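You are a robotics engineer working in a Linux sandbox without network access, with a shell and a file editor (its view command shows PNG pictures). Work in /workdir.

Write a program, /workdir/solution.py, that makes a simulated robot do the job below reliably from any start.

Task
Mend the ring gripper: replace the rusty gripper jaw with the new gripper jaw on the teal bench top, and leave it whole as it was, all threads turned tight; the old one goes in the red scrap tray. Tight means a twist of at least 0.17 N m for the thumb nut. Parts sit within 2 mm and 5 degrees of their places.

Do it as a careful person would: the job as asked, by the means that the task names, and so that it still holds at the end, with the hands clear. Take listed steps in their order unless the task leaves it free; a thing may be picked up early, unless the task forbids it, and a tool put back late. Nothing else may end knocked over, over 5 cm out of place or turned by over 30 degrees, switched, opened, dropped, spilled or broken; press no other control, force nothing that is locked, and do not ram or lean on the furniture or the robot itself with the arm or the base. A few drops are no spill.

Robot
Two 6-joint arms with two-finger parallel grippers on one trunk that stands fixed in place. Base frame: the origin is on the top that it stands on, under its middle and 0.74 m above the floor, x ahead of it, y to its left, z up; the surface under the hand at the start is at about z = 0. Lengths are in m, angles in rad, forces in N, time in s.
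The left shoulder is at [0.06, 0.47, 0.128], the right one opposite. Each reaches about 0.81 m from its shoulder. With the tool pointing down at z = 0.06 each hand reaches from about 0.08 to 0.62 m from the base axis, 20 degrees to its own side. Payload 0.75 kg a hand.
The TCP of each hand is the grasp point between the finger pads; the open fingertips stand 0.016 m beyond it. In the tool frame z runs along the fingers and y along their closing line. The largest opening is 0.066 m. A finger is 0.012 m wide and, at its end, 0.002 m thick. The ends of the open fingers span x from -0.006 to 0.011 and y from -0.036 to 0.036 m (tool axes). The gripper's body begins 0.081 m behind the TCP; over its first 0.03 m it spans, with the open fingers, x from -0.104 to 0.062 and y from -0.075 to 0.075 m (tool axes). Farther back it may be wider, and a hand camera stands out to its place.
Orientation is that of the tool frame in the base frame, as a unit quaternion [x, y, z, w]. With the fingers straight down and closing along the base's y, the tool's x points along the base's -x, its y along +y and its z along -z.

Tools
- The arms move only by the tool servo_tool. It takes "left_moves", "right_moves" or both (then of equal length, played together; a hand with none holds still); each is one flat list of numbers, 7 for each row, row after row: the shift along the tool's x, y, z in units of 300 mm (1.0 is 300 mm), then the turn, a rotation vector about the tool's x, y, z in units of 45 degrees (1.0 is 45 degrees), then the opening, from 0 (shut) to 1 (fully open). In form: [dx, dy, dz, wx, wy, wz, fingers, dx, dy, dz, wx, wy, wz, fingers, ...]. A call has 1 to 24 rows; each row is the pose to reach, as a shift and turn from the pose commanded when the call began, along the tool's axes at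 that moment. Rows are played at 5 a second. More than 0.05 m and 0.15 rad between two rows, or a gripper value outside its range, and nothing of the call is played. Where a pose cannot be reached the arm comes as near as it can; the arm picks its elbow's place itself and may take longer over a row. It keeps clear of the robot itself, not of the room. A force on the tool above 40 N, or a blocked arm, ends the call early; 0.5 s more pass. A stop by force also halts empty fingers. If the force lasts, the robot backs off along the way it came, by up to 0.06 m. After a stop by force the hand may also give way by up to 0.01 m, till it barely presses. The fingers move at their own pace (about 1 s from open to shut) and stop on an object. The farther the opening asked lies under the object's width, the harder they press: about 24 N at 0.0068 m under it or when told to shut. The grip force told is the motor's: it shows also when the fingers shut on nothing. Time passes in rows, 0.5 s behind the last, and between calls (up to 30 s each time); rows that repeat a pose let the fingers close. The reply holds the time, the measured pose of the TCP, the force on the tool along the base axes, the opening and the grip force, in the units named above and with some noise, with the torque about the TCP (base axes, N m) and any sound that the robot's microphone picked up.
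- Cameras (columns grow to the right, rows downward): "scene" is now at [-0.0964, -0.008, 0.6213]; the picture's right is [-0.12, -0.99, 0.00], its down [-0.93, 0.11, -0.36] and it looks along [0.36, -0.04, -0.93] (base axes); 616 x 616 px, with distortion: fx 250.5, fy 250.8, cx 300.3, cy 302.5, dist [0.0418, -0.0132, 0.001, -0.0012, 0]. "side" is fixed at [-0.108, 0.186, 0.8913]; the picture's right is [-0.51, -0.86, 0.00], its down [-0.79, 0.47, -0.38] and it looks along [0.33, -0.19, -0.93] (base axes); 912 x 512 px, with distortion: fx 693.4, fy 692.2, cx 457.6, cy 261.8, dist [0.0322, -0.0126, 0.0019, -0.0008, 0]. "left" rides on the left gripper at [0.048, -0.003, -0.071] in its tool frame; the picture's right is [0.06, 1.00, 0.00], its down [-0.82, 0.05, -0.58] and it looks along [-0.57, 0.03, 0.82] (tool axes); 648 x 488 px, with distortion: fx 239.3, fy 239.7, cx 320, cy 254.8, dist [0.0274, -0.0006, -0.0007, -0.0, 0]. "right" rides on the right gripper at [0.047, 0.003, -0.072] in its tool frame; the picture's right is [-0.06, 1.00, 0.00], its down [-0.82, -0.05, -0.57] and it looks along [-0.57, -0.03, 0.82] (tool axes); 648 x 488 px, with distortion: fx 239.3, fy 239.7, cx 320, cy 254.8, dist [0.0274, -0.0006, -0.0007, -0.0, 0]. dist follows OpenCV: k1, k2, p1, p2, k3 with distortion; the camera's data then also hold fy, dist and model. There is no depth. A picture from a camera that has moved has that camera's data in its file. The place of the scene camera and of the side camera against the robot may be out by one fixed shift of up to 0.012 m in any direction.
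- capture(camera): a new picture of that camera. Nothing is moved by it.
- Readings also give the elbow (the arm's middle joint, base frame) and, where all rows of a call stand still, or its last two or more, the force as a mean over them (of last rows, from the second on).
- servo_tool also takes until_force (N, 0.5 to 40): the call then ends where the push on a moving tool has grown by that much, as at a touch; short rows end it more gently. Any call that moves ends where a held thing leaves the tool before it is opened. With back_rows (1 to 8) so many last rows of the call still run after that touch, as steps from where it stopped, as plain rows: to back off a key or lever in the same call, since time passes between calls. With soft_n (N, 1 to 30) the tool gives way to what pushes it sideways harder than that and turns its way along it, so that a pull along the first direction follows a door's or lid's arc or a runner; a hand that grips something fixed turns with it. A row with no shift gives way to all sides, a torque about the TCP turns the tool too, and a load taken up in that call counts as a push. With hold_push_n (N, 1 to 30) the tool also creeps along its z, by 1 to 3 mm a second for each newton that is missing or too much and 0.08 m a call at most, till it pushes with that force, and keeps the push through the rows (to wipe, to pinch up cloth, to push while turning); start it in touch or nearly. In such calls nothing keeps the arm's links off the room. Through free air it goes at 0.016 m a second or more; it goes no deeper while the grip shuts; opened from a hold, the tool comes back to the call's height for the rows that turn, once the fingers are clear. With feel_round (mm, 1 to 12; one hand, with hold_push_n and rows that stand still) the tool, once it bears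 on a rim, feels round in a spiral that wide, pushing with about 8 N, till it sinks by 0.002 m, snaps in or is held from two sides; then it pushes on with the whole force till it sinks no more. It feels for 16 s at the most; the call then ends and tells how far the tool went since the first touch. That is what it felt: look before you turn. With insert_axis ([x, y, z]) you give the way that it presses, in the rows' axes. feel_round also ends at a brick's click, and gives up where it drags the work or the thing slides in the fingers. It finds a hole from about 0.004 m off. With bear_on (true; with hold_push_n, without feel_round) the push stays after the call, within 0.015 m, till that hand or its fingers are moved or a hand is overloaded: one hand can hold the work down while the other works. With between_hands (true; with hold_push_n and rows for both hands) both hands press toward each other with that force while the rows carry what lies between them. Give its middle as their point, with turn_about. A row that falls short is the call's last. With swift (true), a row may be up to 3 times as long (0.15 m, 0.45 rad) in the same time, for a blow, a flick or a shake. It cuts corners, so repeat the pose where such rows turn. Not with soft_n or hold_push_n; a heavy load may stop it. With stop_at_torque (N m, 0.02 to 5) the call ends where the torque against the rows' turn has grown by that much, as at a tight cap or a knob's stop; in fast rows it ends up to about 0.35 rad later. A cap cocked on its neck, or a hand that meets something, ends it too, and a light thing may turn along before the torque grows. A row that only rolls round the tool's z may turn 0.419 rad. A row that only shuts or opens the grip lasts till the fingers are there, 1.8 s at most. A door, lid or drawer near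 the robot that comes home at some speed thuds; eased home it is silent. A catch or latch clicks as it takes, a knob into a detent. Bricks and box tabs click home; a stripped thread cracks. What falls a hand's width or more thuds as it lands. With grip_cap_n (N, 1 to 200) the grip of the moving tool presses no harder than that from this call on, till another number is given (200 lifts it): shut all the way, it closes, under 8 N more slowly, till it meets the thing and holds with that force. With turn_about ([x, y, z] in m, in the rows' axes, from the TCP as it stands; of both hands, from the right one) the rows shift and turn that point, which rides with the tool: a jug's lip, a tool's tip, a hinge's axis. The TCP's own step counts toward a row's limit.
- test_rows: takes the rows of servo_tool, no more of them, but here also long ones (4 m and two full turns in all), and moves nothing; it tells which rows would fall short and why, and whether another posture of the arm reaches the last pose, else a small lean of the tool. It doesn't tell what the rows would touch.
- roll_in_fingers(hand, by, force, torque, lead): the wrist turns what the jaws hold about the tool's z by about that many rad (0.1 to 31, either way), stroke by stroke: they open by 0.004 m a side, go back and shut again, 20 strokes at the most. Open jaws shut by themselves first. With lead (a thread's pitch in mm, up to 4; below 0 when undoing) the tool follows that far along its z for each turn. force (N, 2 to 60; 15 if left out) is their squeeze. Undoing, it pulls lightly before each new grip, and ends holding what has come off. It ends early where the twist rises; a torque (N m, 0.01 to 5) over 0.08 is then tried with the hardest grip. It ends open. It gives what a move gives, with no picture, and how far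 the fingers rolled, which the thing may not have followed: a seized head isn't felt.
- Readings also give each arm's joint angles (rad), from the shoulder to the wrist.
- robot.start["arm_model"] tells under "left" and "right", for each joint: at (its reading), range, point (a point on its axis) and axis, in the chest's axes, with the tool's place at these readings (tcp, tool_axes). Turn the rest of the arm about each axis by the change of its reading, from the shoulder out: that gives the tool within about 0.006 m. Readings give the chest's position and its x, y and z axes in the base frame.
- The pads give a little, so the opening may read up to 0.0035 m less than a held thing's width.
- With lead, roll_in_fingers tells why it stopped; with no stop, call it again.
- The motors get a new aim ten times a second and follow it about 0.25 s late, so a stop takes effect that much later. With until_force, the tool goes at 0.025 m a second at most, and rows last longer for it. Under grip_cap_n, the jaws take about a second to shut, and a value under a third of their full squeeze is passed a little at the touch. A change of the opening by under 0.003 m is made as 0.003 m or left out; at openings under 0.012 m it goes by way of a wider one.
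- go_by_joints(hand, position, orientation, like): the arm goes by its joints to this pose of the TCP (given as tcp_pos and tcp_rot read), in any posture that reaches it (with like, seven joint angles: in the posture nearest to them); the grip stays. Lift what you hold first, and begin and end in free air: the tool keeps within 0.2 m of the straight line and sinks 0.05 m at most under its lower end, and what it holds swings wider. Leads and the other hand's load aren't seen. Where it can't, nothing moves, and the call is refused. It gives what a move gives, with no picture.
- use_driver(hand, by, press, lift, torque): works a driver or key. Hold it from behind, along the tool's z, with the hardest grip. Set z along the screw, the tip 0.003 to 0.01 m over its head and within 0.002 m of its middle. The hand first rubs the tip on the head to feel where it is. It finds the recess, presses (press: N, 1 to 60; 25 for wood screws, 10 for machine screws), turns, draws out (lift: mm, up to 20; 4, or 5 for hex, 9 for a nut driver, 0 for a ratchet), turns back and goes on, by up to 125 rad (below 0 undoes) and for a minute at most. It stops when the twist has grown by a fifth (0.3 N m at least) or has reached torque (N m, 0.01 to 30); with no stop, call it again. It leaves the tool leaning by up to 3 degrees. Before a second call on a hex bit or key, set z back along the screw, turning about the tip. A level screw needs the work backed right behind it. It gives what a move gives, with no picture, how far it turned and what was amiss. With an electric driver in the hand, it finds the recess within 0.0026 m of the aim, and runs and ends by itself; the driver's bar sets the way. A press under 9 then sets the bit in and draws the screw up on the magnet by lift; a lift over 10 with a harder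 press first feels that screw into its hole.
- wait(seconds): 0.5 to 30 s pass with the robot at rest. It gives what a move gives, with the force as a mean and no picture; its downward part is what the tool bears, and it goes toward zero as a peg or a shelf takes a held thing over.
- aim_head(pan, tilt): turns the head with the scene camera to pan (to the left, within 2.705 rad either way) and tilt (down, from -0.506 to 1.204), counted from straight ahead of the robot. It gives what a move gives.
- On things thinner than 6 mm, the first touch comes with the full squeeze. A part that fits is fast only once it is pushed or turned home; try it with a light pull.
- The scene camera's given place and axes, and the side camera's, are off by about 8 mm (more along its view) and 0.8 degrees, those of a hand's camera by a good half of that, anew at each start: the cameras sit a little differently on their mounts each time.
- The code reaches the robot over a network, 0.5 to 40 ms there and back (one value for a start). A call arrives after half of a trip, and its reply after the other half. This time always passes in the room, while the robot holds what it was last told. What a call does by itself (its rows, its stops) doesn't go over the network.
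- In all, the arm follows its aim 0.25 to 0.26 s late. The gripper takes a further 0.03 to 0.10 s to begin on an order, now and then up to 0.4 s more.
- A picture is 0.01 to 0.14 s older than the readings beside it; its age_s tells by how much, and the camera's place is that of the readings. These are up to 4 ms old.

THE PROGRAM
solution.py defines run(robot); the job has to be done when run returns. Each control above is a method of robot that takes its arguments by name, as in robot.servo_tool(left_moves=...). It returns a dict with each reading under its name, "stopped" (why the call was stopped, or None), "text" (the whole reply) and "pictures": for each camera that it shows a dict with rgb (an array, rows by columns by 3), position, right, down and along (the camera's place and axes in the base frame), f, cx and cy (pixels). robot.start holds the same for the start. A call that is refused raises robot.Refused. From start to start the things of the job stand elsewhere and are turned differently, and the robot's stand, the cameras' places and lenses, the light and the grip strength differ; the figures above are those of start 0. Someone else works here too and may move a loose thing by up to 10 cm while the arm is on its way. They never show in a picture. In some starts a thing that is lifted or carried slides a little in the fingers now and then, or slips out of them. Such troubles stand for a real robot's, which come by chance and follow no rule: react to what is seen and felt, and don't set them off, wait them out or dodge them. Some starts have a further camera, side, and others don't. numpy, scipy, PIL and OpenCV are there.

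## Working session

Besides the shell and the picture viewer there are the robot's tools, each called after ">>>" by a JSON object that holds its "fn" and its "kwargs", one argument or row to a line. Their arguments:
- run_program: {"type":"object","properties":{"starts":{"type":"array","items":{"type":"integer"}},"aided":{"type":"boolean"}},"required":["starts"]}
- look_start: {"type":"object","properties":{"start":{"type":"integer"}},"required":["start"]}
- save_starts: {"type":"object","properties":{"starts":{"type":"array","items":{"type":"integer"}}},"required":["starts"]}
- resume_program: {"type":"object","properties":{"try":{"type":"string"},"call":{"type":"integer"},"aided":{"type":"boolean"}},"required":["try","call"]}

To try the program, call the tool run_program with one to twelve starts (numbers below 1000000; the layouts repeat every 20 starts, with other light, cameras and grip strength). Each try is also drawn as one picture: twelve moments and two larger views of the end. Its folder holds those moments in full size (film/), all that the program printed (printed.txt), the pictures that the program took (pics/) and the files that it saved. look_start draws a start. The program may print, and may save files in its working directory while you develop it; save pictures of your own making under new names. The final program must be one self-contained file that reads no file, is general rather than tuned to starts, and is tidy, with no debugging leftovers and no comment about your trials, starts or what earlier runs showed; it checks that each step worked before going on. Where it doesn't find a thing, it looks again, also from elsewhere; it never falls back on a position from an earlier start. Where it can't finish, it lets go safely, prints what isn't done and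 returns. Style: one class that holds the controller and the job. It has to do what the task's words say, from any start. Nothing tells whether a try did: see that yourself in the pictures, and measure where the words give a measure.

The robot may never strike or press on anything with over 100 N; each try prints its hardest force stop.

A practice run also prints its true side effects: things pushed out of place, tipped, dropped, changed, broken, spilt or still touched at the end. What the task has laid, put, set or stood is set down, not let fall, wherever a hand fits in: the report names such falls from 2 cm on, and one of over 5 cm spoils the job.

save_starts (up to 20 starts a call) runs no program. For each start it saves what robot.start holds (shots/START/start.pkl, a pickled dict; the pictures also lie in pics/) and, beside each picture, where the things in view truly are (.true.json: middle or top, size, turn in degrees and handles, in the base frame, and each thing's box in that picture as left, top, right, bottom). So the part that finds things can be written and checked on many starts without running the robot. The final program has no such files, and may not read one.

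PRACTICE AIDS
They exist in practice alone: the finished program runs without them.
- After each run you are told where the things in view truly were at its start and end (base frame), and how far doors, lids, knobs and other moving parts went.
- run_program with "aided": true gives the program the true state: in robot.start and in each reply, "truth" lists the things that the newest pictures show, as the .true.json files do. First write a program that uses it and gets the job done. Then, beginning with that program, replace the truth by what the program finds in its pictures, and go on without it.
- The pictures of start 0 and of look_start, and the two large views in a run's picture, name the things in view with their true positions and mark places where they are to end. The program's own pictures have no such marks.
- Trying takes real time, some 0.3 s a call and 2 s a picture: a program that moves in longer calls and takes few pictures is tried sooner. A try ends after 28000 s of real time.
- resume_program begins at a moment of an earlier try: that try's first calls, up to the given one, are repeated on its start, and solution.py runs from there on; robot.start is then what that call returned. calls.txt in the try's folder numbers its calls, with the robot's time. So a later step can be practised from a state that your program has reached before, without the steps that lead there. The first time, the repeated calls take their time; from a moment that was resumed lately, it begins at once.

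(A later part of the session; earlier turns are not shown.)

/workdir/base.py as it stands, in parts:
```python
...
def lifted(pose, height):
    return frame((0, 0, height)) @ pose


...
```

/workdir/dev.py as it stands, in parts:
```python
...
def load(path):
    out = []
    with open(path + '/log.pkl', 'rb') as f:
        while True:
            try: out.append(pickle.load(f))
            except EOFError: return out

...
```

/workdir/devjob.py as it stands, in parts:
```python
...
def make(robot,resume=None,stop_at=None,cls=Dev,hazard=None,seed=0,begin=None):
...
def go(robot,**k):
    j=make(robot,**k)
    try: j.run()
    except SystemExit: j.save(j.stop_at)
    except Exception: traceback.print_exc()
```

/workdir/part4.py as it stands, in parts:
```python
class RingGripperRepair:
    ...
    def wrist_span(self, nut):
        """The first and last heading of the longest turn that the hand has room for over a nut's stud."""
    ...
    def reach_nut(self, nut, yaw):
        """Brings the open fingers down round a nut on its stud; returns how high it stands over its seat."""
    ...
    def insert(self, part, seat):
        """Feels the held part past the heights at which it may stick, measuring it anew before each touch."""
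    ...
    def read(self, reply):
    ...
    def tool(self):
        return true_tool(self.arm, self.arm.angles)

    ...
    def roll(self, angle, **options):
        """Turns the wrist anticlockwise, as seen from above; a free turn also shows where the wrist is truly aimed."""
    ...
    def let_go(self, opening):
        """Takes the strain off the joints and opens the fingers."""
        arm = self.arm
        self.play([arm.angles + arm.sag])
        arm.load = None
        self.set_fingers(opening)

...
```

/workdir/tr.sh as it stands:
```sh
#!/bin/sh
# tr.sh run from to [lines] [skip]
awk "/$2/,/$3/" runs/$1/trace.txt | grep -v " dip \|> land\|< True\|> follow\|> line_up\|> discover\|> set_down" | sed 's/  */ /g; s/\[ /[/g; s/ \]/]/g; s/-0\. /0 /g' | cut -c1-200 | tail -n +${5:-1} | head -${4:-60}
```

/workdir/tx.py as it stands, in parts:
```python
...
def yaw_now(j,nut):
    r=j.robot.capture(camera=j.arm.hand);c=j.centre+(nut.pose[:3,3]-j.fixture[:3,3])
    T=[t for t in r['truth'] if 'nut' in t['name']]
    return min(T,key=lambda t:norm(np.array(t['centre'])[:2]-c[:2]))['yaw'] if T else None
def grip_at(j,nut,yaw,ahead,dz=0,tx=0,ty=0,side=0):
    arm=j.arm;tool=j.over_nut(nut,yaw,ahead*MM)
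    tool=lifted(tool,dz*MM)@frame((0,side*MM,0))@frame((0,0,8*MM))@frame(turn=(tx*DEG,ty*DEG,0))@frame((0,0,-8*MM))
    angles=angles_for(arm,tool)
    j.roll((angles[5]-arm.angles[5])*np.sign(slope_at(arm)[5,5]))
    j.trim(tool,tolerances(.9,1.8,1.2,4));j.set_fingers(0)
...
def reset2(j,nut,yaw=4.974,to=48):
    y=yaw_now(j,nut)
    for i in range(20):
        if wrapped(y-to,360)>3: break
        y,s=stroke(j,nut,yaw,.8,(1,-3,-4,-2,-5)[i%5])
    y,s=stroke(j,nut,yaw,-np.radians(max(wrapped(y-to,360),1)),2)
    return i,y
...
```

>>> {"fn": "run_program", "kwargs": {
  "starts": [112,113,114,115,116,117,118,119,120,121,122,123],
  "aided": true
}}

```text
start 112: the program ran to its end; ended at 1221 s after 960 calls; force stops 0; side effects: none; picture: runs/038_start112/film.png
truly, at the start (base frame, m): gripper jaw middle [0.239, 0.157, 0.024], turned -10.0 degrees; gripper jaw middle [0.272, 0.043, 0.066], turned 30.0 degrees; gripper jaw middle [0.228, 0.043, 0.066], turned 150.0 degrees; jaw cover middle [0.25, 0.03, 0.072], turned -90.0 degrees; guard ring middle [0.25, 0.03, 0.075], turned -90.0 degrees; thumb nut middle [0.289, 0.008, 0.086], turned -90.0 degrees; thumb nut middle [0.25, 0.075, 0.086], turned -90.0 degrees; thumb nut middle [0.211, 0.008, 0.086], turned -90.0 degrees; rusty gripper jaw middle [0.25, 0.005, 0.066], turned -90.0 degrees; red scrap tray top [0.193, -0.157, 0.004], turned -60.0 degrees; leaflet middle [0.525, -0.03, 0.133], turned -93.0 degrees; scrap tray middle [0.193, -0.157, 0.015], turned -60.0 degrees
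truly, at the end (base frame, m): gripper jaw middle [0.25, 0.004, 0.066], turned -90.0 degrees; gripper jaw middle [0.272, 0.043, 0.066], turned 30.0 degrees; gripper jaw middle [0.228, 0.043, 0.066], turned 150.0 degrees; jaw cover middle [0.25, 0.03, 0.072], turned -90.0 degrees; guard ring middle [0.25, 0.029, 0.075], turned -90.0 degrees; thumb nut middle [0.289, 0.008, 0.086], turned -12.0 degrees; thumb nut middle [0.25, 0.075, 0.086], turned 35.0 degrees; thumb nut middle [0.211, 0.008, 0.086], turned 59.0 degrees; rusty gripper jaw middle [0.194, -0.158, 0.028], turned 0.0 degrees; red scrap tray top [0.193, -0.157, 0.004], turned -60.0 degrees; scrap tray middle [0.193, -0.157, 0.015], turned -60.0 degrees
Trying to fit the new jaw: the new jaw does not sit in its place
The ring gripper is mended.

start 113: the program ran to its end; ended at 1493 s after 1291 calls; force stops 0; side effects: none; picture: runs/038_start113/film.png
truly, at the start (base frame, m): gripper jaw middle [0.318, -0.085, 0.024], turned 93.0 degrees; gripper jaw middle [0.322, 0.093, 0.066], turned 30.0 degrees; gripper jaw middle [0.278, 0.093, 0.066], turned 150.0 degrees; jaw cover middle [0.3, 0.08, 0.072], turned -90.0 degrees; guard ring middle [0.3, 0.08, 0.075], turned -90.0 degrees; thumb nut middle [0.339, 0.058, 0.086], turned -90.0 degrees; thumb nut middle [0.3, 0.125, 0.086], turned -90.0 degrees; thumb nut middle [0.261, 0.058, 0.086], turned -90.0 degrees; rusty gripper jaw middle [0.3, 0.055, 0.066], turned -90.0 degrees; red scrap tray top [0.209, -0.076, 0.004], turned -57.0 degrees; leaflet middle [0.52, 0.08, 0.133], turned -103.0 degrees; scrap tray middle [0.209, -0.076, 0.015], turned -57.0 degrees
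truly, at the end (base frame, m): gripper jaw middle [0.3, 0.055, 0.066], turned -90.0 degrees; gripper jaw middle [0.322, 0.093, 0.066], turned 30.0 degrees; gripper jaw middle [0.278, 0.093, 0.066], turned 150.0 degrees; jaw cover middle [0.3, 0.08, 0.072], turned -90.0 degrees; guard ring middle [0.299, 0.08, 0.075], turned -90.0 degrees; thumb nut middle [0.339, 0.058, 0.086], turned -125.0 degrees; thumb nut middle [0.3, 0.125, 0.086], turned 53.0 degrees; thumb nut middle [0.261, 0.058, 0.086], turned 34.0 degrees; rusty gripper jaw middle [0.208, -0.077, 0.028], turned -90.0 degrees; red scrap tray top [0.209, -0.076, 0.004], turned -57.0 degrees
Trying to fit the new jaw: the new jaw slipped out of the fingers
The ring gripper is mended.

start 114: the program ran to its end; ended at 1298 s after 1018 calls; force stops 0; side effects: none; picture: runs/038_start114/film.png
truly, at the start (base frame, m): gripper jaw middle [0.042, 0.155, 0.024], turned -34.0 degrees; gripper jaw middle [0.172, -0.007, 0.066], turned 30.0 degrees; gripper jaw middle [0.128, -0.007, 0.066], turned 150.0 degrees; jaw cover middle [0.15, -0.02, 0.072], turned -90.0 degrees; guard ring middle [0.15, -0.02, 0.075], turned -90.0 degrees; thumb nut middle [0.189, -0.042, 0.086], turned -90.0 degrees; thumb nut middle [0.15, 0.025, 0.086], turned -90.0 degrees; thumb nut middle [0.111, -0.042, 0.086], turned -90.0 degrees; rusty gripper jaw middle [0.15, -0.045, 0.066], turned -90.0 degrees; red scrap tray top [0.214, -0.307, 0.004], turned -98.0 degrees; leaflet middle [0.431, -0.051, 0.133], turned -91.0 degrees; scrap tray middle [0.214, -0.307, 0.015], turned -98.0 degrees
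truly, at the end (base frame, m): gripper jaw middle [0.15, -0.046, 0.066], turned -90.0 degrees; gripper jaw middle [0.172, -0.007, 0.066], turned 30.0 degrees; gripper jaw middle [0.128, -0.008, 0.066], turned 150.0 degrees; jaw cover middle [0.15, -0.02, 0.072], turned -90.0 degrees; guard ring middle [0.15, -0.021, 0.075], turned -90.0 degrees; thumb nut middle [0.189, -0.042, 0.086], turned 9.0 degrees; thumb nut middle [0.15, 0.025, 0.086], turned 3.0 degrees; thumb nut middle [0.111, -0.042, 0.086], turned 52.0 degrees; rusty gripper jaw middle [0.213, -0.307, 0.028], turned 0.0 degrees; red scrap tray top [0.214, -0.307, 0.004], turned -98.0 degrees; scrap tray middle [0.214, -0.307, 0.015], turned -98.0 degrees
The ring gripper is mended.

start 115: the program ran to its end; ended at 1178 s after 951 calls; force stops 0; side effects: none; picture: runs/038_start115/film.png
truly, at the start (base frame, m): gripper jaw middle [0.185, 0.235, 0.024], turned -84.0 degrees; gripper jaw middle [0.172, 0.093, 0.066], turned 30.0 degrees; gripper jaw middle [0.128, 0.093, 0.066], turned 150.0 degrees; jaw cover middle [0.15, 0.08, 0.072], turned -90.0 degrees; guard ring middle [0.15, 0.08, 0.075], turned -90.0 degrees; thumb nut middle [0.189, 0.058, 0.086], turned -90.0 degrees; thumb nut middle [0.15, 0.125, 0.086], turned -90.0 degrees; thumb nut middle [0.111, 0.058, 0.086], turned -90.0 degrees; rusty gripper jaw middle [0.15, 0.055, 0.066], turned -90.0 degrees; red scrap tray top [0.126, -0.107, 0.004], turned -94.0 degrees
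truly, at the end (base frame, m): gripper jaw middle [0.15, 0.055, 0.066], turned -91.0 degrees; gripper jaw middle [0.172, 0.093, 0.066], turned 30.0 degrees; gripper jaw middle [0.128, 0.093, 0.066], turned 150.0 degrees; jaw cover middle [0.15, 0.08, 0.072], turned -90.0 degrees; guard ring middle [0.15, 0.08, 0.075], turned -90.0 degrees; thumb nut middle [0.189, 0.058, 0.086], turned 55.0 degrees; thumb nut middle [0.15, 0.125, 0.086], turned 34.0 degrees; thumb nut middle [0.111, 0.058, 0.086], turned 23.0 degrees; rusty gripper jaw middle [0.129, -0.106, 0.028], turned 0.0 degrees; red scrap tray top [0.126, -0.107, 0.004], turned -94.0 degrees; leaflet middle [0.39, 0.09, 0.133], turned -80.0 degrees
The ring gripper is mended.

start 116: the program ran to its end; ended at 1379 s after 1028 calls; force stops 0; side effects: none; picture: runs/038_start116/film.png
truly, at the start (base frame, m): gripper jaw middle [0.371, 0.074, 0.024], turned -84.0 degrees; gripper jaw middle [0.272, -0.007, 0.066], turned 30.0 degrees; gripper jaw middle [0.228, -0.007, 0.066], turned 150.0 degrees; jaw cover middle [0.25, -0.02, 0.072], turned -90.0 degrees; guard ring middle [0.25, -0.02, 0.075], turned -90.0 degrees; thumb nut middle [0.289, -0.042, 0.086], turned -90.0 degrees; thumb nut middle [0.25, 0.025, 0.086], turned -90.0 degrees; thumb nut middle [0.211, -0.042, 0.086], turned -90.0 degrees; rusty gripper jaw middle [0.25, -0.045, 0.066], turned -90.0 degrees; red scrap tray top [0.188, -0.32, 0.004], turned -76.0 degrees; leaflet middle [0.525, -0.149, 0.133], turned -85.0 degrees; scrap tray middle [0.188, -0.32, 0.015], turned -76.0 degrees
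truly, at the end (base frame, m): gripper jaw middle [0.25, -0.046, 0.066], turned -90.0 degrees; gripper jaw middle [0.272, -0.007, 0.066], turned 30.0 degrees; gripper jaw middle [0.228, -0.007, 0.066], turned 150.0 degrees; jaw cover middle [0.25, -0.02, 0.072], turned -90.0 degrees; guard ring middle [0.25, -0.021, 0.075], turned -90.0 degrees; thumb nut middle [0.289, -0.042, 0.086], turned 150.0 degrees; thumb nut middle [0.25, 0.025, 0.086], turned 124.0 degrees; thumb nut middle [0.211, -0.043, 0.086], turned -62.0 degrees; rusty gripper jaw middle [0.185, -0.322, 0.028], turned 0.0 degrees; red scrap tray top [0.188, -0.32, 0.004], turned -76.0 degrees; scrap tray middle [0.188, -0.32, 0.015], turned -76.0 degrees
Trying to take off the thumb nut 2: the thumb nut 2 does not come off
Trying to screw on the thumb nut 1: the thumb nut 1 has slid in the fingers
Trying to screw on the thumb nut 3: the thumb nut 3 lies out of the reach of the fingers
Trying to screw on the thumb nut 3: the thumb nut 3 is not where it was
Trying to screw on the thumb nut 3: something is in the way
Trying to screw on the thumb nut 3: the thumb nut 3 is not where it was
The ring gripper is mended.

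start 117: the program ran to its end; ended at 1301 s after 1023 calls; force stops 0; side effects: none; picture: runs/038_start117/film.png
truly, at the start (base frame, m): gripper jaw middle [0.165, 0.226, 0.024], turned 83.0 degrees; gripper jaw middle [0.272, 0.043, 0.066], turned 30.0 degrees; gripper jaw middle [0.228, 0.043, 0.066], turned 150.0 degrees; jaw cover middle [0.25, 0.03, 0.072], turned -90.0 degrees; guard ring middle [0.25, 0.03, 0.075], turned -90.0 degrees; thumb nut middle [0.289, 0.008, 0.086], turned -90.0 degrees; thumb nut middle [0.25, 0.075, 0.086], turned -90.0 degrees; thumb nut middle [0.211, 0.008, 0.086], turned -90.0 degrees; rusty gripper jaw middle [0.25, 0.005, 0.066], turned -90.0 degrees; red scrap tray top [0.105, -0.245, 0.004], turned -65.0 degrees; leaflet middle [0.464, 0.117, 0.133], turned -91.0 degrees; scrap tray middle [0.105, -0.245, 0.015], turned -65.0 degrees
truly, at the end (base frame, m): gripper jaw middle [0.25, 0.004, 0.066], turned -91.0 degrees; gripper jaw middle [0.272, 0.043, 0.066], turned 30.0 degrees; gripper jaw middle [0.228, 0.043, 0.066], turned 150.0 degrees; jaw cover middle [0.25, 0.03, 0.072], turned -90.0 degrees; guard ring middle [0.25, 0.029, 0.075], turned -90.0 degrees; thumb nut middle [0.289, 0.008, 0.086], turned -4.0 degrees; thumb nut middle [0.25, 0.075, 0.086], turned 41.0 degrees; thumb nut middle [0.211, 0.008, 0.086], turned -122.0 degrees; rusty gripper jaw middle [0.106, -0.246, 0.028], turned -1.0 degrees; red scrap tray top [0.105, -0.245, 0.004], turned -65.0 degrees; scrap tray middle [0.105, -0.245, 0.015], turned -65.0 degrees; leaflet middle [0.464, 0.117, 0.133], turned -91.0 degrees
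Trying to screw on the thumb nut 2: the thumb nut 2 is not where it was
Trying to screw on the thumb nut 2: the thumb nut 2 lies out of the reach of the fingers
The ring gripper is mended.

start 118: the program ran to its end; ended at 1130 s after 932 calls; force stops 0; side effects: none; picture: runs/038_start118/film.png
truly, at the start (base frame, m): gripper jaw middle [0.24, 0.228, 0.024], turned 52.0 degrees; gripper jaw middle [0.172, 0.043, 0.066], turned 30.0 degrees; gripper jaw middle [0.128, 0.043, 0.066], turned 150.0 degrees; jaw cover middle [0.15, 0.03, 0.072], turned -90.0 degrees; guard ring middle [0.15, 0.03, 0.075], turned -90.0 degrees; thumb nut middle [0.189, 0.008, 0.086], turned -90.0 degrees; thumb nut middle [0.15, 0.075, 0.086], turned -90.0 degrees; thumb nut middle [0.111, 0.008, 0.086], turned -90.0 degrees; rusty gripper jaw middle [0.15, 0.005, 0.066], turned -90.0 degrees; red scrap tray top [0.22, -0.218, 0.004], turned -95.0 degrees; leaflet middle [0.433, 0.109, 0.133], turned -88.0 degrees; scrap tray middle [0.22, -0.218, 0.015], turned -95.0 degrees
truly, at the end (base frame, m): gripper jaw middle [0.15, 0.004, 0.066], turned -90.0 degrees; gripper jaw middle [0.172, 0.043, 0.066], turned 30.0 degrees; gripper jaw middle [0.128, 0.043, 0.066], turned 150.0 degrees; jaw cover middle [0.15, 0.03, 0.072], turned -90.0 degrees; guard ring middle [0.15, 0.03, 0.075], turned -90.0 degrees; thumb nut middle [0.189, 0.008, 0.086], turned 20.0 degrees; thumb nut middle [0.15, 0.075, 0.086], turned 64.0 degrees; thumb nut middle [0.111, 0.008, 0.086], turned 21.0 degrees; rusty gripper jaw middle [0.222, -0.219, 0.028], turned 0.0 degrees; red scrap tray top [0.22, -0.218, 0.004], turned -95.0 degrees; scrap tray middle [0.22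, -0.218, 0.015], turned -95.0 degrees; leaflet middle [0.433, 0.109, 0.133], turned -88.0 degrees
Trying to fit the jaw cover: the jaw cover is not where it was
The ring gripper is mended.

start 119: the program ran to its end; ended at 1448 s after 1218 calls; force stops 0; side effects: none; picture: runs/038_start119/film.png
truly, at the start (base frame, m): gripper jaw middle [0.214, 0.264, 0.024], turned -52.0 degrees; gripper jaw middle [0.222, 0.093, 0.066], turned 30.0 degrees; gripper jaw middle [0.178, 0.093, 0.066], turned 150.0 degrees; jaw cover middle [0.2, 0.08, 0.072], turned -90.0 degrees; guard ring middle [0.2, 0.08, 0.075], turned -90.0 degrees; thumb nut middle [0.239, 0.058, 0.086], turned -90.0 degrees; thumb nut middle [0.2, 0.125, 0.086], turned -90.0 degrees; thumb nut middle [0.161, 0.058, 0.086], turned -90.0 degrees; rusty gripper jaw middle [0.2, 0.055, 0.066], turned -90.0 degrees; red scrap tray top [0.09, -0.238, 0.004], turned -110.0 degrees; leaflet middle [0.447, 0.097, 0.133], turned -80.0 degrees; scrap tray middle [0.09, -0.238, 0.015], turned -110.0 degrees
truly, at the end (base frame, m): gripper jaw middle [0.2, 0.054, 0.066], turned -89.0 degrees; gripper jaw middle [0.222, 0.093, 0.066], turned 30.0 degrees; gripper jaw middle [0.178, 0.093, 0.066], turned 150.0 degrees; jaw cover middle [0.2, 0.08, 0.072], turned -90.0 degrees; guard ring middle [0.2, 0.08, 0.075], turned -90.0 degrees; thumb nut middle [0.239, 0.058, 0.086], turned 40.0 degrees; thumb nut middle [0.2, 0.125, 0.086], turned 19.0 degrees; thumb nut middle [0.161, 0.058, 0.086], turned 3.0 degrees; rusty gripper jaw middle [0.088, -0.239, 0.028], turned -1.0 degrees; red scrap tray top [0.09, -0.238, 0.004], turned -110.0 degrees; scrap tray middle [0.09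, -0.238, 0.015], turned -110.0 degrees
Trying to screw on the thumb nut 2: stopped in row 13 (left hand): the held thing left the tool; the commanded pose is now the measured one
The ring gripper is mended.

start 120: the program ran to its end; ended at 1125 s after 854 calls; force stops 0; side effects: none; picture: runs/038_start120/film.png
truly, at the start (base frame, m): gripper jaw middle [0.208, 0.207, 0.024], turned 138.0 degrees; gripper jaw middle [0.172, 0.043, 0.066], turned 30.0 degrees; gripper jaw middle [0.128, 0.043, 0.066], turned 150.0 degrees; jaw cover middle [0.15, 0.03, 0.072], turned -90.0 degrees; guard ring middle [0.15, 0.03, 0.075], turned -90.0 degrees; thumb nut middle [0.189, 0.008, 0.086], turned -90.0 degrees; thumb nut middle [0.15, 0.075, 0.086], turned -90.0 degrees; thumb nut middle [0.111, 0.008, 0.086], turned -90.0 degrees; rusty gripper jaw middle [0.15, 0.005, 0.066], turned -90.0 degrees; red scrap tray top [0.144, -0.161, 0.004], turned -109.0 degrees; leaflet middle [0.386, -0.016, 0.133], turned -84.0 degrees; scrap tray middle [0.144, -0.161, 0.015], turned -109.0 degrees
truly, at the end (base frame, m): gripper jaw middle [0.15, 0.004, 0.066], turned -89.0 degrees; gripper jaw middle [0.172, 0.043, 0.066], turned 30.0 degrees; gripper jaw middle [0.128, 0.043, 0.066], turned 150.0 degrees; jaw cover middle [0.15, 0.03, 0.072], turned -90.0 degrees; guard ring middle [0.15, 0.03, 0.075], turned -90.0 degrees; thumb nut middle [0.189, 0.007, 0.086], turned 2.0 degrees; thumb nut middle [0.15, 0.075, 0.086], turned 56.0 degrees; thumb nut middle [0.111, 0.007, 0.086], turned 14.0 degrees; rusty gripper jaw middle [0.143, -0.158, 0.028], turned 0.0 degrees; red scrap tray top [0.144, -0.161, 0.004], turned -109.0 degrees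; scrap tray middle [0.144, -0.161, 0.015], turned -109.0 degrees
Trying to fit the guard ring: the guard ring slipped out of the fingers
The ring gripper is mended.

start 121: the program ran to its end; ended at 1122 s after 798 calls; force stops 0; side effects: none; picture: runs/038_start121/film.png
truly, at the start (base frame, m): gripper jaw middle [0.175, 0.157, 0.024], turned -172.0 degrees; gripper jaw middle [0.172, 0.043, 0.066], turned 30.0 degrees; gripper jaw middle [0.128, 0.043, 0.066], turned 150.0 degrees; jaw cover middle [0.15, 0.03, 0.072], turned -90.0 degrees; guard ring middle [0.15, 0.03, 0.075], turned -90.0 degrees; thumb nut middle [0.189, 0.008, 0.086], turned -90.0 degrees; thumb nut middle [0.15, 0.075, 0.086], turned -90.0 degrees; thumb nut middle [0.111, 0.008, 0.086], turned -90.0 degrees; rusty gripper jaw middle [0.15, 0.005, 0.066], turned -90.0 degrees; red scrap tray top [0.11, -0.286, 0.004], turned -100.0 degrees; leaflet middle [0.361, -0.068, 0.133], turned -99.0 degrees; scrap tray middle [0.11, -0.286, 0.015], turned -100.0 degrees
truly, at the end (base frame, m): gripper jaw middle [0.15, 0.005, 0.066], turned -91.0 degrees; gripper jaw middle [0.172, 0.043, 0.066], turned 30.0 degrees; gripper jaw middle [0.128, 0.043, 0.066], turned 150.0 degrees; jaw cover middle [0.15, 0.03, 0.072], turned -90.0 degrees; guard ring middle [0.15, 0.03, 0.075], turned -90.0 degrees; thumb nut middle [0.189, 0.008, 0.086], turned 34.0 degrees; thumb nut middle [0.15, 0.075, 0.086], turned 34.0 degrees; thumb nut middle [0.111, 0.008, 0.086], turned 10.0 degrees; rusty gripper jaw middle [0.11, -0.288, 0.028], turned -1.0 degrees; red scrap tray top [0.11, -0.286, 0.004], turned -100.0 degrees; scrap tray middle [0.11, -0.286, 0.015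], turned -100.0 degrees
Trying to take off the guard ring: the guard ring slipped out of the fingers
Trying to put the rusty jaw in the tray: the rusty jaw lies out of the reach of the fingers
The ring gripper is mended.

start 122: the program ran to its end; ended at 1320 s after 1140 calls; force stops 0; side effects: none; picture: runs/038_start122/film.png
truly, at the start (base frame, m): gripper jaw middle [0.338, -0.141, 0.024], turned 54.0 degrees; gripper jaw middle [0.272, -0.057, 0.066], turned 30.0 degrees; gripper jaw middle [0.228, -0.057, 0.066], turned 150.0 degrees; jaw cover middle [0.25, -0.07, 0.072], turned -90.0 degrees; guard ring middle [0.25, -0.07, 0.075], turned -90.0 degrees; thumb nut middle [0.289, -0.092, 0.086], turned -90.0 degrees; thumb nut middle [0.25, -0.025, 0.086], turned -90.0 degrees; thumb nut middle [0.211, -0.092, 0.086], turned -90.0 degrees; rusty gripper jaw middle [0.25, -0.095, 0.066], turned -90.0 degrees; red scrap tray top [0.215, -0.284, 0.004], turned -72.0 degrees; leaflet middle [0.5, -0.042, 0.133], turned -92.0 degrees; scrap tray middle [0.215, -0.284, 0.015], turned -72.0 degrees
truly, at the end (base frame, m): gripper jaw middle [0.25, -0.096, 0.066], turned -90.0 degrees; gripper jaw middle [0.272, -0.057, 0.066], turned 30.0 degrees; gripper jaw middle [0.228, -0.057, 0.066], turned 150.0 degrees; jaw cover middle [0.25, -0.07, 0.072], turned -90.0 degrees; guard ring middle [0.25, -0.07, 0.075], turned -90.0 degrees; thumb nut middle [0.289, -0.092, 0.086], turned 60.0 degrees; thumb nut middle [0.25, -0.025, 0.086], turned 58.0 degrees; thumb nut middle [0.211, -0.092, 0.086], turned 12.0 degrees; rusty gripper jaw middle [0.216, -0.285, 0.028], turned 1.0 degrees; red scrap tray top [0.215, -0.284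, 0.004], turned -72.0 degrees; scrap tray middle [0.215, -0.284, 0.015], turned -72.0 degrees
Trying to fit the new jaw: the new jaw does not sit in its place
Trying to fit the new jaw: the new jaw does not sit in its place
The ring gripper is mended.

start 123: the program ran to its end; ended at 1152 s after 911 calls; force stops 0; side effects: none; picture: runs/038_start123/film.png
truly, at the start (base frame, m): gripper jaw middle [0.066, 0.105, 0.024], turned 116.0 degrees; gripper jaw middle [0.172, -0.057, 0.066], turned 30.0 degrees; gripper jaw middle [0.128, -0.057, 0.066], turned 150.0 degrees; jaw cover middle [0.15, -0.07, 0.072], turned -90.0 degrees; guard ring middle [0.15, -0.07, 0.075], turned -90.0 degrees; thumb nut middle [0.189, -0.092, 0.086], turned -90.0 degrees; thumb nut middle [0.15, -0.025, 0.086], turned -90.0 degrees; thumb nut middle [0.111, -0.092, 0.086], turned -90.0 degrees; rusty gripper jaw middle [0.15, -0.095, 0.066], turned -90.0 degrees; red scrap tray top [0.11, -0.277, 0.004], turned -121.0 degrees; leaflet middle [0.376, -0.132, 0.133], turned -80.0 degrees; scrap tray middle [0.11, -0.277, 0.015], turned -121.0 degrees
truly, at the end (base frame, m): gripper jaw middle [0.15, -0.095, 0.066], turned -89.0 degrees; gripper jaw middle [0.172, -0.057, 0.066], turned 30.0 degrees; gripper jaw middle [0.128, -0.057, 0.066], turned 150.0 degrees; jaw cover middle [0.15, -0.07, 0.072], turned -90.0 degrees; guard ring middle [0.15, -0.071, 0.075], turned -90.0 degrees; thumb nut middle [0.189, -0.092, 0.086], turned 36.0 degrees; thumb nut middle [0.15, -0.025, 0.086], turned 60.0 degrees; thumb nut middle [0.111, -0.092, 0.086], turned 49.0 degrees; rusty gripper jaw middle [0.111, -0.28, 0.028], turned -1.0 degrees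; red scrap tray top [0.11, -0.277, 0.004], turned -121.0 degrees; scrap tray middle [0.11, -0.277, 0.015], turned -121.0 degrees; leaflet middle [0.376, -0.132, 0.133], turned -80.0 degrees
The ring gripper is mended.
```

```bash
cd /workdir; for s in 112 113 114 115 116 117 118 119 120 121 122 123; do echo "== $s"; awk '/> tighten/{f=1;s=""} f&&/roll/{s=s ($0~/stop/?"S":".")} f&&/< (True|False)/{printf "%s:%s  ", s, $NF; f=0} END{print ""}' runs/038_start$s/trace.txt; done; ./tr.sh 038_start116 "> tighten" "< True" 60 | cut -c1-150
```

```text
== 112
....S..S:True  S.S:True  .....S...S:True  
== 113
......S......S:True  .................S.S:True  ...S........S:True  
== 114
....S.....S:True  .........S..S:True  ....SS:True  
== 115
...S.S:True  .....S..S:True  .....SS:True  
== 116
S..S:True  .SS:True  SS:True  
== 117
....S.......S:True  ......S...S:True  ........S.S:True  
== 118
.S.S:True  SS:True  S.S:True  
== 119
....S.....S:True  ...............S..S:True  ..S...............S:True  
== 120
S.S:True  ..S..S:True  S.S:True  
== 121
S.S:True  SS:True  SS:True  
== 122
......S..S:True  .....S....S:True  ...SS:True  
== 123
S.S:True  .S.S:True  .S.S:True  
 687 928.2 > tighten thumb nut 1 2.269 8.029
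 691 932.6 roll -0.80 tq -0.15 w 0.0208 stop tool [0.1 -3.2 34.4]
 699 939.7 roll -0.80 tq 0.3 w 0.021 tool [0.2 -0.9 35.2]
 708 947.6 roll -0.80 tq 0.32 w 0.021 tool [0.2 -1.8 35.7]
 714 953.2 roll -0.80 tq -0.04 w 0.0207 stop tool [0 -0.5 35.3]
 802 1087.0 > tighten thumb nut 2 4.712 10.47
 809 1093.0 roll -0.80 tq 0.21 w 0.0207 tool [1.4 2.7 35.]
 815 1099.2 roll -0.80 tq -0.22 w 0.0209 stop tool [-0.2 3.1 34.9]
 823 1106.1 roll -0.80 tq -0.02 w 0.0208 stop tool [-0.2 2. 35.8]
1004 1350.3 > tighten thumb nut 3 4.538 10.3
1010 1355.9 roll -0.80 tq -0.16 w 0.0209 stop tool [2. 2.4 35.]
1016 1363.0 roll -0.80 tq -0.22 w 0.0208 stop tool [1.3 1.7 34.9]
```

```bash
cd /workdir && cat > nt.py <<'EOF'
import sys,numpy as np
from dev import load
L=load('runs/'+sys.argv[1]);n=0;prev=None
for kind,a,b,c in L:
    if kind=='mark': continue
    n+=1
    T=b.get('truth') if isinstance(b,dict) else None
    if kind=='capture' and T:
        s=[(np.round(np.array(t['centre'])*1e3,1).tolist(),t['yaw'],t['tilt']) for t in T if t['name']=='thumb nut' and t['centre'][2]>.07]
        if s!=prev: print(n-1,s)
        prev=s
print([t for t in T if t['name']=='thumb nut'][0])
EOF
python nt.py 038_start116 | cut -c1-170 | tail -42; ls runs/038_start116
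```

```text
3 [([289.0, -42.0, 86.0], -90.0, 0), ([250.0, 25.0, 86.0], -90.0, 0), ([211.0, -42.0, 86.0], -90.0, 0)]
79 [([289.0, -43.0, 86.0], -90.0, 0), ([251.0, 29.0, 124.0], 41.0, 1), ([211.0, -43.0, 86.0], -90.0, 0)]
83 [([289.0, -43.0, 86.0], -90.0, 0), ([137.0, -100.0, 73.0], 40.0, 1), ([211.0, -43.0, 86.0], -90.0, 0)]
97 [([289.0, -43.0, 86.0], -90.0, 0), ([211.0, -43.0, 86.0], -90.0, 0)]
176 [([289.0, -42.0, 86.0], -90.0, 0), ([211.0, -42.0, 92.0], -25.0, 0)]
187 [([289.0, -42.0, 86.0], -90.0, 0), ([211.0, -43.0, 127.0], -56.0, 0)]
191 [([289.0, -42.0, 86.0], -90.0, 0)]
264 [([289.0, -43.0, 120.0], 39.0, 1)]
268 []
594 [([249.0, 26.0, 127.0], 61.0, 0)]
598 [([251.0, 27.0, 101.0], 61.0, 1)]
601 [([250.0, 26.0, 98.0], 63.0, 0)]
605 []
635 [([248.0, 25.0, 129.0], 111.0, 1)]
639 [([249.0, 25.0, 97.0], 112.0, 1)]
644 [([251.0, 25.0, 96.0], 110.0, 1)]
649 [([250.0, 25.0, 92.0], 108.0, 0)]
720 [([250.0, 25.0, 86.0], 124.0, 0)]
742 [([250.0, 25.0, 86.0], 124.0, 0), ([212.0, -40.0, 126.0], -86.0, 0)]
746 [([250.0, 25.0, 86.0], 124.0, 0), ([211.0, -43.0, 94.0], -86.0, 1)]
749 [([250.0, 25.0, 86.0], 124.0, 0), ([211.0, -43.0, 98.0], -86.0, 2)]
754 [([250.0, 25.0, 86.0], 124.0, 0), ([212.0, -42.0, 97.0], -84.0, 1)]
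763 [([250.0, 25.0, 86.0], 124.0, 0), ([211.0, -42.0, 92.0], -84.0, 0)]
829 [([250.0, 25.0, 86.0], 124.0, 0), ([211.0, -43.0, 86.0], -62.0, 0)]
955 [([288.0, -41.0, 127.0], 149.0, 0), ([250.0, 25.0, 86.0], 124.0, 0), ([211.0, -43.0, 86.0], -62.0, 0)]
959 [([289.0, -42.0, 97.0], 148.0, 1), ([250.0, 25.0, 86.0], 124.0, 0), ([211.0, -43.0, 86.0], -62.0, 0)]
965 [([289.0, -42.0, 92.0], 148.0, 0), ([250.0, 25.0, 86.0], 124.0, 0), ([211.0, -43.0, 86.0], -62.0, 0)]
1022 [([289.0, -42.0, 86.0], 150.0, 0), ([250.0, 25.0, 86.0], 124.0, 0), ([211.0, -43.0, 86.0], -62.0, 0)]
{'name': 'thumb nut', 'centre': [0.289, -0.042, 0.086], 'size': [0.022, 0.022, 0.034], 'yaw': 150.0, 'tilt': 0, 'foot_top_z': [0.069, 0.103]}
calls.txt
ck_0.pkl
ck_1025.pkl
ck_1027.pkl
ck_11.pkl
ck_203.pkl
ck_280.pkl
ck_315.pkl
ck_345.pkl
ck_348.pkl
ck_387.pkl
ck_463.pkl
ck_467.pkl
ck_518.pkl
ck_577.pkl
ck_723.pkl
ck_832.pkl
ck_97.pkl
cks.txt
film
film.png
log.pkl
pics
printed.txt
solution.py
trace.txt
```

```bash
cd /workdir && cat > nt2.py <<'EOF'
import sys,numpy as np,glob
from dev import load
for d in sorted(sum([glob.glob(f'runs/{r}*') for r in sys.argv[1:]],[])):
    L=load(d);H={}
    T0=[t for t in L[0][2]['truth'] if t['name']=='thumb nut']
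    for kind,a,b,c in L:
        if kind!='capture' or not b.get('truth'): continue
        for t in b['truth']:
            if t['name']=='thumb nut' and .08<t['centre'][2]<.1:
                for i,s in enumerate(T0):
                    if np.linalg.norm(np.subtract(s['centre'],t['centre'])[:2])<.004: H.setdefault(i,[]).append((round(t['centre'][2]*1e3),t['yaw']))
    out=[]
    for i,h in H.items():
        up=[x for x in h if x[0]>=91]
        if up: out.append(f"{up[-1]}->{h[-1]} d={(h[-1][1]-up[-1][1]+180)%360-180:.0f}")
    print(d[5:],*out,sep=' | ')
EOF
python nt2.py 038 029_start107 029_start104
```

```text
029_start104 | (92, 16.0)->(86, 21.0) d=5 | (92, 73.0)->(86, 74.0) d=1 | (92, 51.0)->(86, 56.0) d=5
029_start107 | (92, 115.0)->(86, 125.0) d=10 | (92, 163.0)->(86, 173.0) d=10 | (92, 28.0)->(86, 28.0) d=0
038_start112 | (93, 51.0)->(86, -12.0) d=-63 | (92, 39.0)->(86, 35.0) d=-4 | (92, 38.0)->(86, 59.0) d=21
038_start113 | (92, -127.0)->(86, -125.0) d=2 | (92, 56.0)->(86, 53.0) d=-3 | (92, 43.0)->(86, 34.0) d=-9
038_start114 | (92, 6.0)->(86, 9.0) d=3 | (92, 9.0)->(86, 3.0) d=-6 | (92, 55.0)->(86, 52.0) d=-3
038_start115 | (92, 51.0)->(86, 55.0) d=4 | (92, 39.0)->(86, 34.0) d=-5 | (92, 8.0)->(86, 23.0) d=15
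038_start116 | (92, 148.0)->(86, 150.0) d=2 | (92, 108.0)->(86, 124.0) d=16 | (92, -84.0)->(86, -62.0) d=22
038_start117 | (92, -6.0)->(86, -4.0) d=2 | (92, 45.0)->(86, 41.0) d=-4 | (92, -126.0)->(86, -122.0) d=4
038_start118 | (92, 1.0)->(86, 20.0) d=19 | (92, 47.0)->(86, 64.0) d=17 | (92, 5.0)->(86, 21.0) d=16
038_start119 | (92, 41.0)->(86, 40.0) d=-1 | (92, 20.0)->(86, 19.0) d=-1 | (92, 1.0)->(86, 3.0) d=2
038_start120 | (92, -15.0)->(86, 2.0) d=17 | (92, 37.0)->(86, 56.0) d=19 | (92, -4.0)->(86, 14.0) d=18
038_start121 | (92, 35.0)->(86, 34.0) d=-1 | (92, 35.0)->(86, 34.0) d=-1 | (92, 0.0)->(86, 10.0) d=10
038_start122 | (92, 59.0)->(86, 60.0) d=1 | (92, 61.0)->(86, 58.0) d=-3 | (92, 11.0)->(86, 12.0) d=1
038_start123 | (92, 41.0)->(86, 36.0) d=-5 | (92, 49.0)->(86, 60.0) d=11 | (92, 52.0)->(86, 49.0) d=-3
```

```bash
cd /workdir && cat tx.py; cat tq.py; cat runs/038_start118/cks.txt | tail -6; for s in 118 120 121; do ./tr.sh 038_start$s "> start_thread" "> leave" 40 | grep "roll\|tighten" | cut -c1-100 | head -16; done; head -20 runs/038_start118/calls.txt | cut -c1-150
```

```text
from devjob import *
def setup(robot,run='029_start107',ck=848,i=1):
    j=make(robot,resume=(run,ck));j.skip_until=None
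    j.read(robot.start)
    nut=j.nuts[i];nut.state='threaded';nut.pose=j.fixture@nut.seat
    for a in j.arms: a.load=None
    j.arm=min(j.arms,key=lambda a:norm(true_tool(a,a.angles)[:2,3]-nut.pose[:2,3]))
    a=j.arm;a.aim=a.angles+a.sag;a.grip=a.opening/FULL_OPENING
    j.look();return j,nut
def yaw_now(j,nut):
    r=j.robot.capture(camera=j.arm.hand);c=j.centre+(nut.pose[:3,3]-j.fixture[:3,3])
    T=[t for t in r['truth'] if 'nut' in t['name']]
    return min(T,key=lambda t:norm(np.array(t['centre'])[:2]-c[:2]))['yaw'] if T else None
def grip_at(j,nut,yaw,ahead,dz=0,tx=0,ty=0,side=0):
    arm=j.arm;tool=j.over_nut(nut,yaw,ahead*MM)
    tool=lifted(tool,dz*MM)@frame((0,side*MM,0))@frame((0,0,8*MM))@frame(turn=(tx*DEG,ty*DEG,0))@frame((0,0,-8*MM))
    angles=angles_for(arm,tool)
    j.roll((angles[5]-arm.angles[5])*np.sign(slope_at(arm)[5,5]))
    j.trim(tool,tolerances(.9,1.8,1.2,4));j.set_fingers(0)
def trial(j,nut,label,yaw=4.974,n=3,stroke=.4,loosen=.6,opts={},**k):
    k.setdefault('ahead',3)
    for _ in range(3):
        grip_at(j,nut,yaw-.3,3);j.roll(loosen);j.let_go(NUT_OPENING)
        y0=yaw_now(j,nut)
        if j.base_yaw is None or wrapped(y0-j.base_yaw,360)>18: break
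    grip_at(j,nut,yaw+.3,1);j.roll(-np.radians(max(wrapped(y0-(j.base_yaw or y0),360)-14,1)));j.let_go(NUT_OPENING)
    out=[yaw_now(j,nut)];tq=[]
    for i in range(n):
        grip_at(j,nut,yaw+stroke/2,**k)
        r=j.roll(-stroke,**opts);tq.append((r[j.arm.hand+'_wrist_torque'][2],r[j.arm.hand+'_width']))
        j.let_go(NUT_OPENING);out.append(yaw_now(j,nut))
    print(label,k,'loosened',y0,'yaws',out,'tq',tq,flush=True)

def reset(j,nut,yaw=4.974,to=50):
    y=yaw_now(j,nut)
    for i in range(14):
        if wrapped(y-to,360)>3: break
        grip_at(j,nut,yaw-.5,(1,3,2)[i%3],dz=(0,3,6,0)[i%4]);j.roll(1.0);j.let_go(NUT_OPENING);y=yaw_now(j,nut)
    grip_at(j,nut,yaw+.3,1);j.roll(-np.radians(max(wrapped(y-to,360),1)));j.let_go(NUT_OPENING)
    return i,yaw_now(j,nut)
def trial2(j,nut,label,yaw=4.974,n=3,stroke=.4,row=.401,opts={},to=50,**k):
    k.setdefault('ahead',3)
    i,y0=reset(j,nut,to=to);out=[y0];tq=[];arm=j.arm
    for _ in range(n):
        grip_at(j,nut,yaw+stroke/2,**k)
        count=int(np.ceil(stroke/row));step=np.eye(6)[5]*-stroke*np.sign(slope_at(arm)[5,5])
        t0=j.last['time_s']
        r=j.play([arm.aim+step*(c+1)/count for c in range(count)],**opts)
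        off=placed(inv(j.tool()),nut.pose[:3,3])[:2]*1e3
        tq.append((r[arm.hand+'_wrist_torque'][2],r[arm.hand+'_width'],round(r['time_s']-t0,2),off.round(1).tolist()))
        j.let_go(NUT_OPENING);out.append(yaw_now(j,nut))
    print(label,'stroke',stroke,k,'loosen tries',i,'yaws',out,'tq',tq,flush=True)
def curve(j,nut,yaw=4.974,to=75,steps=16):
    reset(j,nut,to=to);grip_at(j,nut,yaw+.5,1)
    for _ in range(steps):
        r=j.roll(-.055);T=[r[j.arm.hand+'_wrist_torque'][2]]
        print('curve',yaw_now(j,nut),T,r[j.arm.hand+'_joint angles'][6],flush=True)
    j.let_go(NUT_OPENING)

def steps(j,n,size=-.055):
    out=[]
    for _ in range(n):
        r=j.roll(size);h=j.arm.hand;z=forward(j.arm,j.arm.angles)[0][:3,2]
        out.append(-np.dot(r[h+'_wrist_torque'],z))
    return np.array(out)
def ramp(j,nut,X,row=.05,total=1.0,yaw=4.974,to=56):
    i,y0=reset(j,nut,to=to);arm=j.arm;grip_at(j,nut,yaw+.5,3)
    count=int(total/row);step=np.eye(6)[5]*-total*np.sign(slope_at(arm)[5,5]);q=arm.angles[5]
    r=j.play([arm.aim+step*(c+1)/count for c in range(count)],stop_at_torque=X)
    print('ramp',X,row,'from',y0,'to',yaw_now(j,nut),'turned %.0f'%np.degrees(arm.angles[5]-q),r['stopped'],r[arm.hand+'_wrist_torque'][2],flush=True)
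    j.let_go(NUT_OPENING)

def combo(j,nut,label,roll=.8,tx=0,ty=0,shift=(0,0,0),rows=6,pre=0,yaw=4.974,n=2,swift=False,ahead=3,dz=0,to=50):
    i,y0=reset(j,nut,to=to);out=[y0];tq=[];arm=j.arm
    for _ in range(n):
        grip_at(j,nut,yaw+roll/2,ahead,dz=dz);w0=arm.opening
        T0=forward(arm,arm.aim)[0];moves=[];P=frame((ahead*MM,0,7*MM))
        for c in range(1,rows+1):
            f=c/rows;g=min(1,max(0,(f-pre)/(1-pre))) if pre>=0 else min(1,f/-pre)
            S=frame(np.array(shift)*MM*g)@P@frame(turn=(tx*DEG*g,ty*DEG*g,0))@frame(turn=(0,0,roll*f))@inv(P)
            moves+=[*(S[:3,3]/.3),*(turn_of(S)/(np.pi/4)),0]
        r=j.read(j.robot.servo_tool(**{arm.hand+'_moves':[float(x) for x in moves]},**(dict(swift=True) if swift else {})))
        arm.aim=arm.angles if fell_short(r) else inverse(arm,T0@S,arm.angles)
        off=placed(inv(j.tool()),nut.pose[:3,3]+(0,0,.028))*1e3
        tq.append((r[arm.hand+'_wrist_torque'][2],w0,r[arm.hand+'_width'],off.round(1).tolist(),r['stopped']))
        j.let_go(NUT_OPENING);out.append(yaw_now(j,nut))
    print(label,dict(roll=roll,tx=tx,ty=ty,shift=shift,rows=rows,pre=pre,ahead=ahead,dz=dz,swift=swift),'yaws',out,tq,flush=True)

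def place(j,nut,yaw,ahead,dz=0):
    arm=j.arm;tool=lifted(j.over_nut(nut,yaw,ahead*MM),dz*MM);angles=angles_for(arm,tool)
    j.roll((angles[5]-arm.angles[5])*np.sign(slope_at(arm)[5,5]));j.trim(tool,tolerances(.7,1.5,1.2,4))
def stroke(j,nut,yaw,size,ahead,dz=0,shut=12,row=.401,**opts):
    arm=j.arm;place(j,nut,yaw-size/2,ahead,dz);j.set_fingers(shut*MM);h=arm.hand
    xo=lambda:round(float(placed(inv(j.tool()),nut.pose[:3,3])[0]*1e3),1)
    x0,g=xo(),j.last[h+'_gripper_force']
    count=int(np.ceil(abs(size)/row));step=np.eye(6)[5]*size*np.sign(slope_at(arm)[5,5])
    r=j.play([arm.aim+step*(c+1)/count for c in range(count)],**opts)
    s=f"[x {x0}>{xo()} w{r[h+'_width']*1e3:.1f} G{r[h+'_gripper_force']:.0f} T{r[h+'_wrist_torque'][2]}{' STOP' if r['stopped'] else ''}]"
    j.let_go(NUT_OPENING);return yaw_now(j,nut),s
def reset2(j,nut,yaw=4.974,to=48):
    y=yaw_now(j,nut)
    for i in range(20):
        if wrapped(y-to,360)>3: break
        y,s=stroke(j,nut,yaw,.8,(1,-3,-4,-2,-5)[i%5])
    y,s=stroke(j,nut,yaw,-np.radians(max(wrapped(y-to,360),1)),2)
    return i,y
def trial3(j,nut,ahead,size=.8,n=4,yaw=4.974,**k):
    i,y=reset2(j,nut);print('ahead',ahead,size,k,'undo',i,'from',y,end=': ')
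    for _ in range(n): print(*stroke(j,nut,yaw,-size,ahead,**k),end=' ')
    print(flush=True)
def sweep(j,nut,aheads,size=.8,yaw=4.974,full=False,**k):
    i,y=reset2(j,nut);print('sweep',aheads,size,k,'undo',i,'from',y,end=': ')
    for a in aheads:
        try:
            y,s=stroke(j,nut,yaw,-size,a,**k);print(y,s if full else s.split()[1]+('!' if 'STOP' in s else ''),end=' ')
        except Trouble as e: print('X',end=' ');j.let_go(NUT_OPENING)
    print(flush=True)
import sys,numpy as np
from dev import load
np.set_printoptions(suppress=True,precision=1,linewidth=200)
run,a0,a1=sys.argv[1],int(sys.argv[2]),int(sys.argv[3]);n=0
for kind,a,b,c in load('runs/'+run):
    if kind=='mark': continue
    n+=kind!='start'
    if a0<=n<=a1:
        if kind!='servo_tool': print(n,kind,[(t['centre'],t['yaw']) for t in b.get('truth') or [] if 'nut' in t['name']]);continue
        h='left' if 'left_moves' in a else 'right';m=np.array(a[h+'_moves']).reshape(-1,7)
        print(n,b['time_s'],h[0],len(m),'roll %.2f g%.2f'%(m[-1,5]*np.pi/4,m[-1,6]),'w',b[h+'_width'],'G',b[h+'_gripper_force'],'F',b[h+'_contact_force'],'T',b[h+'_wrist_torque'],'q6 %.3f'%b[h+'_joint angles'][6],'STOP' if b['stopped'] else '')
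    if n>a1: break
583 fit the guard ring
644 screw on the thumb nut 1
744 screw on the thumb nut 2
833 screw on the thumb nut 3
929 check the ring gripper
931 get the hands clear
 676 771.5 roll -5.59 tq -0.02 w 0.0206 tool [-0.6 0.9 32.6]
 682 781.9 roll -5.59 tq 0.02 w 0.0206 tool [-0.5 0.8 33.1]
 687 791.9 roll -5.59 tq 0.0 w 0.0205 tool [-0.2 0.3 33.6]
 692 803.4 roll -5.59 tq 0.07 w 0.0205 tool [-0.2 0.4 33.7]
 698 813.8 roll -5.59 tq 0.09 w 0.0206 tool [-0.2 0.2 33.8]
 703 823.4 roll -5.59 tq 0.06 w 0.0205 tool [-0.2 0.3 34.4]
 708 834.2 roll -5.59 tq -0.09 w 0.0206 stop tool [1.2 0.2 35.1]
 710 836.1 > tighten thumb nut 1 2.094 7.679
 716 842.1 roll -0.80 tq 0.27 w 0.0209 tool [-0.3 -3. 33.8]
 722 847.6 roll -0.80 tq 0.07 w 0.0206 stop tool [0.8 -1.8 34.7]
 728 853.2 roll -0.80 tq 0.31 w 0.0209 tool [-0.3 -1.7 35.6]
 735 859.5 roll -0.80 tq -0.08 w 0.0208 stop tool [-0.4 -0.1 36.6]
 772 898.0 roll -5.76 tq 0.06 w 0.0206 tool [-0.6 0.6 33.4]
 564 735.4 roll -5.76 tq 0.06 w 0.0207 tool [-0.4 1. 34.8]
 570 746.9 roll -5.76 tq -0.01 w 0.0207 tool [-0.2 0.7 34.6]
 575 758.1 roll -5.76 tq 0.04 w 0.0207 tool [-0.1 0.2 34.1]
 582 769.5 roll -5.76 tq -0.01 w 0.0204 tool [-0.2 0.2 34.]
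 587 781.4 roll -5.76 tq 0.03 w 0.0211 tool [-0.5 0.7 34.]
 592 791.8 roll -5.76 tq -0.01 w 0.0207 tool [-0.6 0.9 34.]
 597 802.1 roll -4.84 tq -0.25 w 0.0207 stop tool [0.4 1.9 34.]
 599 804.0 > tighten thumb nut 1 2.094 7.854
 606 810.1 roll -0.80 tq -0.04 w 0.0207 stop tool [0.9 -2.2 35.]
 611 815.7 roll -0.80 tq 0.21 w 0.0207 tool [0. -1.8 35.2]
 616 820.6 roll -0.80 tq 0.02 w 0.0207 stop tool [0.5 -1.6 35.4]
 663 865.2 roll -5.76 tq 0.04 w 0.0207 tool [-0.6 1.2 32.5]
 670 878.0 roll -5.76 tq 0.1 w 0.0207 tool [-1. 0.4 35.6]
 562 774.5 roll -5.76 tq 0.06 w 0.0206 tool [-0.5 1.2 32.7]
 568 785.6 roll -5.76 tq -0.01 w 0.0208 tool [-0.1 0.7 32.6]
 574 796.9 roll -5.76 tq 0.06 w 0.0206 tool [-0.3 1. 33.2]
 579 807.8 roll -5.76 tq 0.09 w 0.0203 tool [0. 0.7 33.1]
 584 818.1 roll -5.76 tq 0.07 w 0.021 tool [0.2 0.2 33.1]
 589 828.6 roll -5.76 tq 0.01 w 0.0206 tool [0.3 0.1 32.7]
 595 839.0 roll -4.84 tq -0.15 w 0.0206 stop tool [0.1 1.4 35.7]
 597 840.9 > tighten thumb nut 1 2.094 7.854
 601 844.8 roll -0.80 tq -0.08 w 0.0206 stop tool [1.2 -3.4 33.]
 609 852.8 roll -0.80 tq 0.22 w 0.0206 tool [-0.2 -1.9 36.1]
 615 859.0 roll -0.80 tq -0.19 w 0.021 stop tool [0.6 -1.5 34.3]
 652 899.5 roll -5.76 tq 0.11 w 0.019 tool [-0.4 1.5 31.2]
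 662 914.2 roll -5.76 tq 0.02 w 0.0205 tool [-0.8 0.8 34.9]
 669 926.2 roll -5.76 tq -0.03 w 0.0208 tool [-0.6 1.3 34.9]
 674 937.9 roll -5.76 tq 0.03 w 0.0206 tool [-0.4 0.8 36.1]
 680 949.9 roll -5.76 tq 0.04 w 0.0205 tool [-0.5 0.7 35.1]
1 2.6 s servo_tool
2 6.1 s servo_tool
3 6.1 s capture
4 11.3 s servo_tool
5 11.3 s capture
6 15.1 s servo_tool
7 15.1 s capture
8 20.8 s servo_tool
9 20.9 s capture
10 23.8 s servo_tool
11 23.8 s capture
12 25.3 s servo_tool
13 30.6 s servo_tool
14 32.5 s servo_tool
15 32.6 s capture
16 33.8 s servo_tool
17 34.9 s servo_tool
18 35.8 s servo_tool
19 35.8 s capture
20 37.9 s servo_tool
```

```bash
cd /workdir && cat > solution.py <<'EOF'
import sys; sys.path.insert(0,"/workdir")
from tx import *
def run(robot):
    j=make(robot,resume=('038_start118',929));j.skip_until=None;j.read(robot.start)
    for nut in j.nuts[::-1][:2]:
        first,last=j.wrist_span(nut);yaw=(first+last)/2
        j.reach_nut(nut,yaw);y0=yaw_now(j,nut);print(nut.name,'final yaw',y0)
        i,y=reset2(j,nut,yaw=yaw,to=y0+40);print('reset',i,y)
        grip_at(j,nut,yaw+.5,1);out=[]
        for _ in range(20):
            r=j.roll(-.055);out.append((yaw_now(j,nut),r[j.arm.hand+'_wrist_torque'][2]))
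        print(out,'G',r[j.arm.hand+'_gripper_force'])
        j.let_go(NUT_OPENING);print('released',yaw_now(j,nut),flush=True)
        j.go(lifted(j.tool(),35*MM))
EOF
```

```text
(no output)
```

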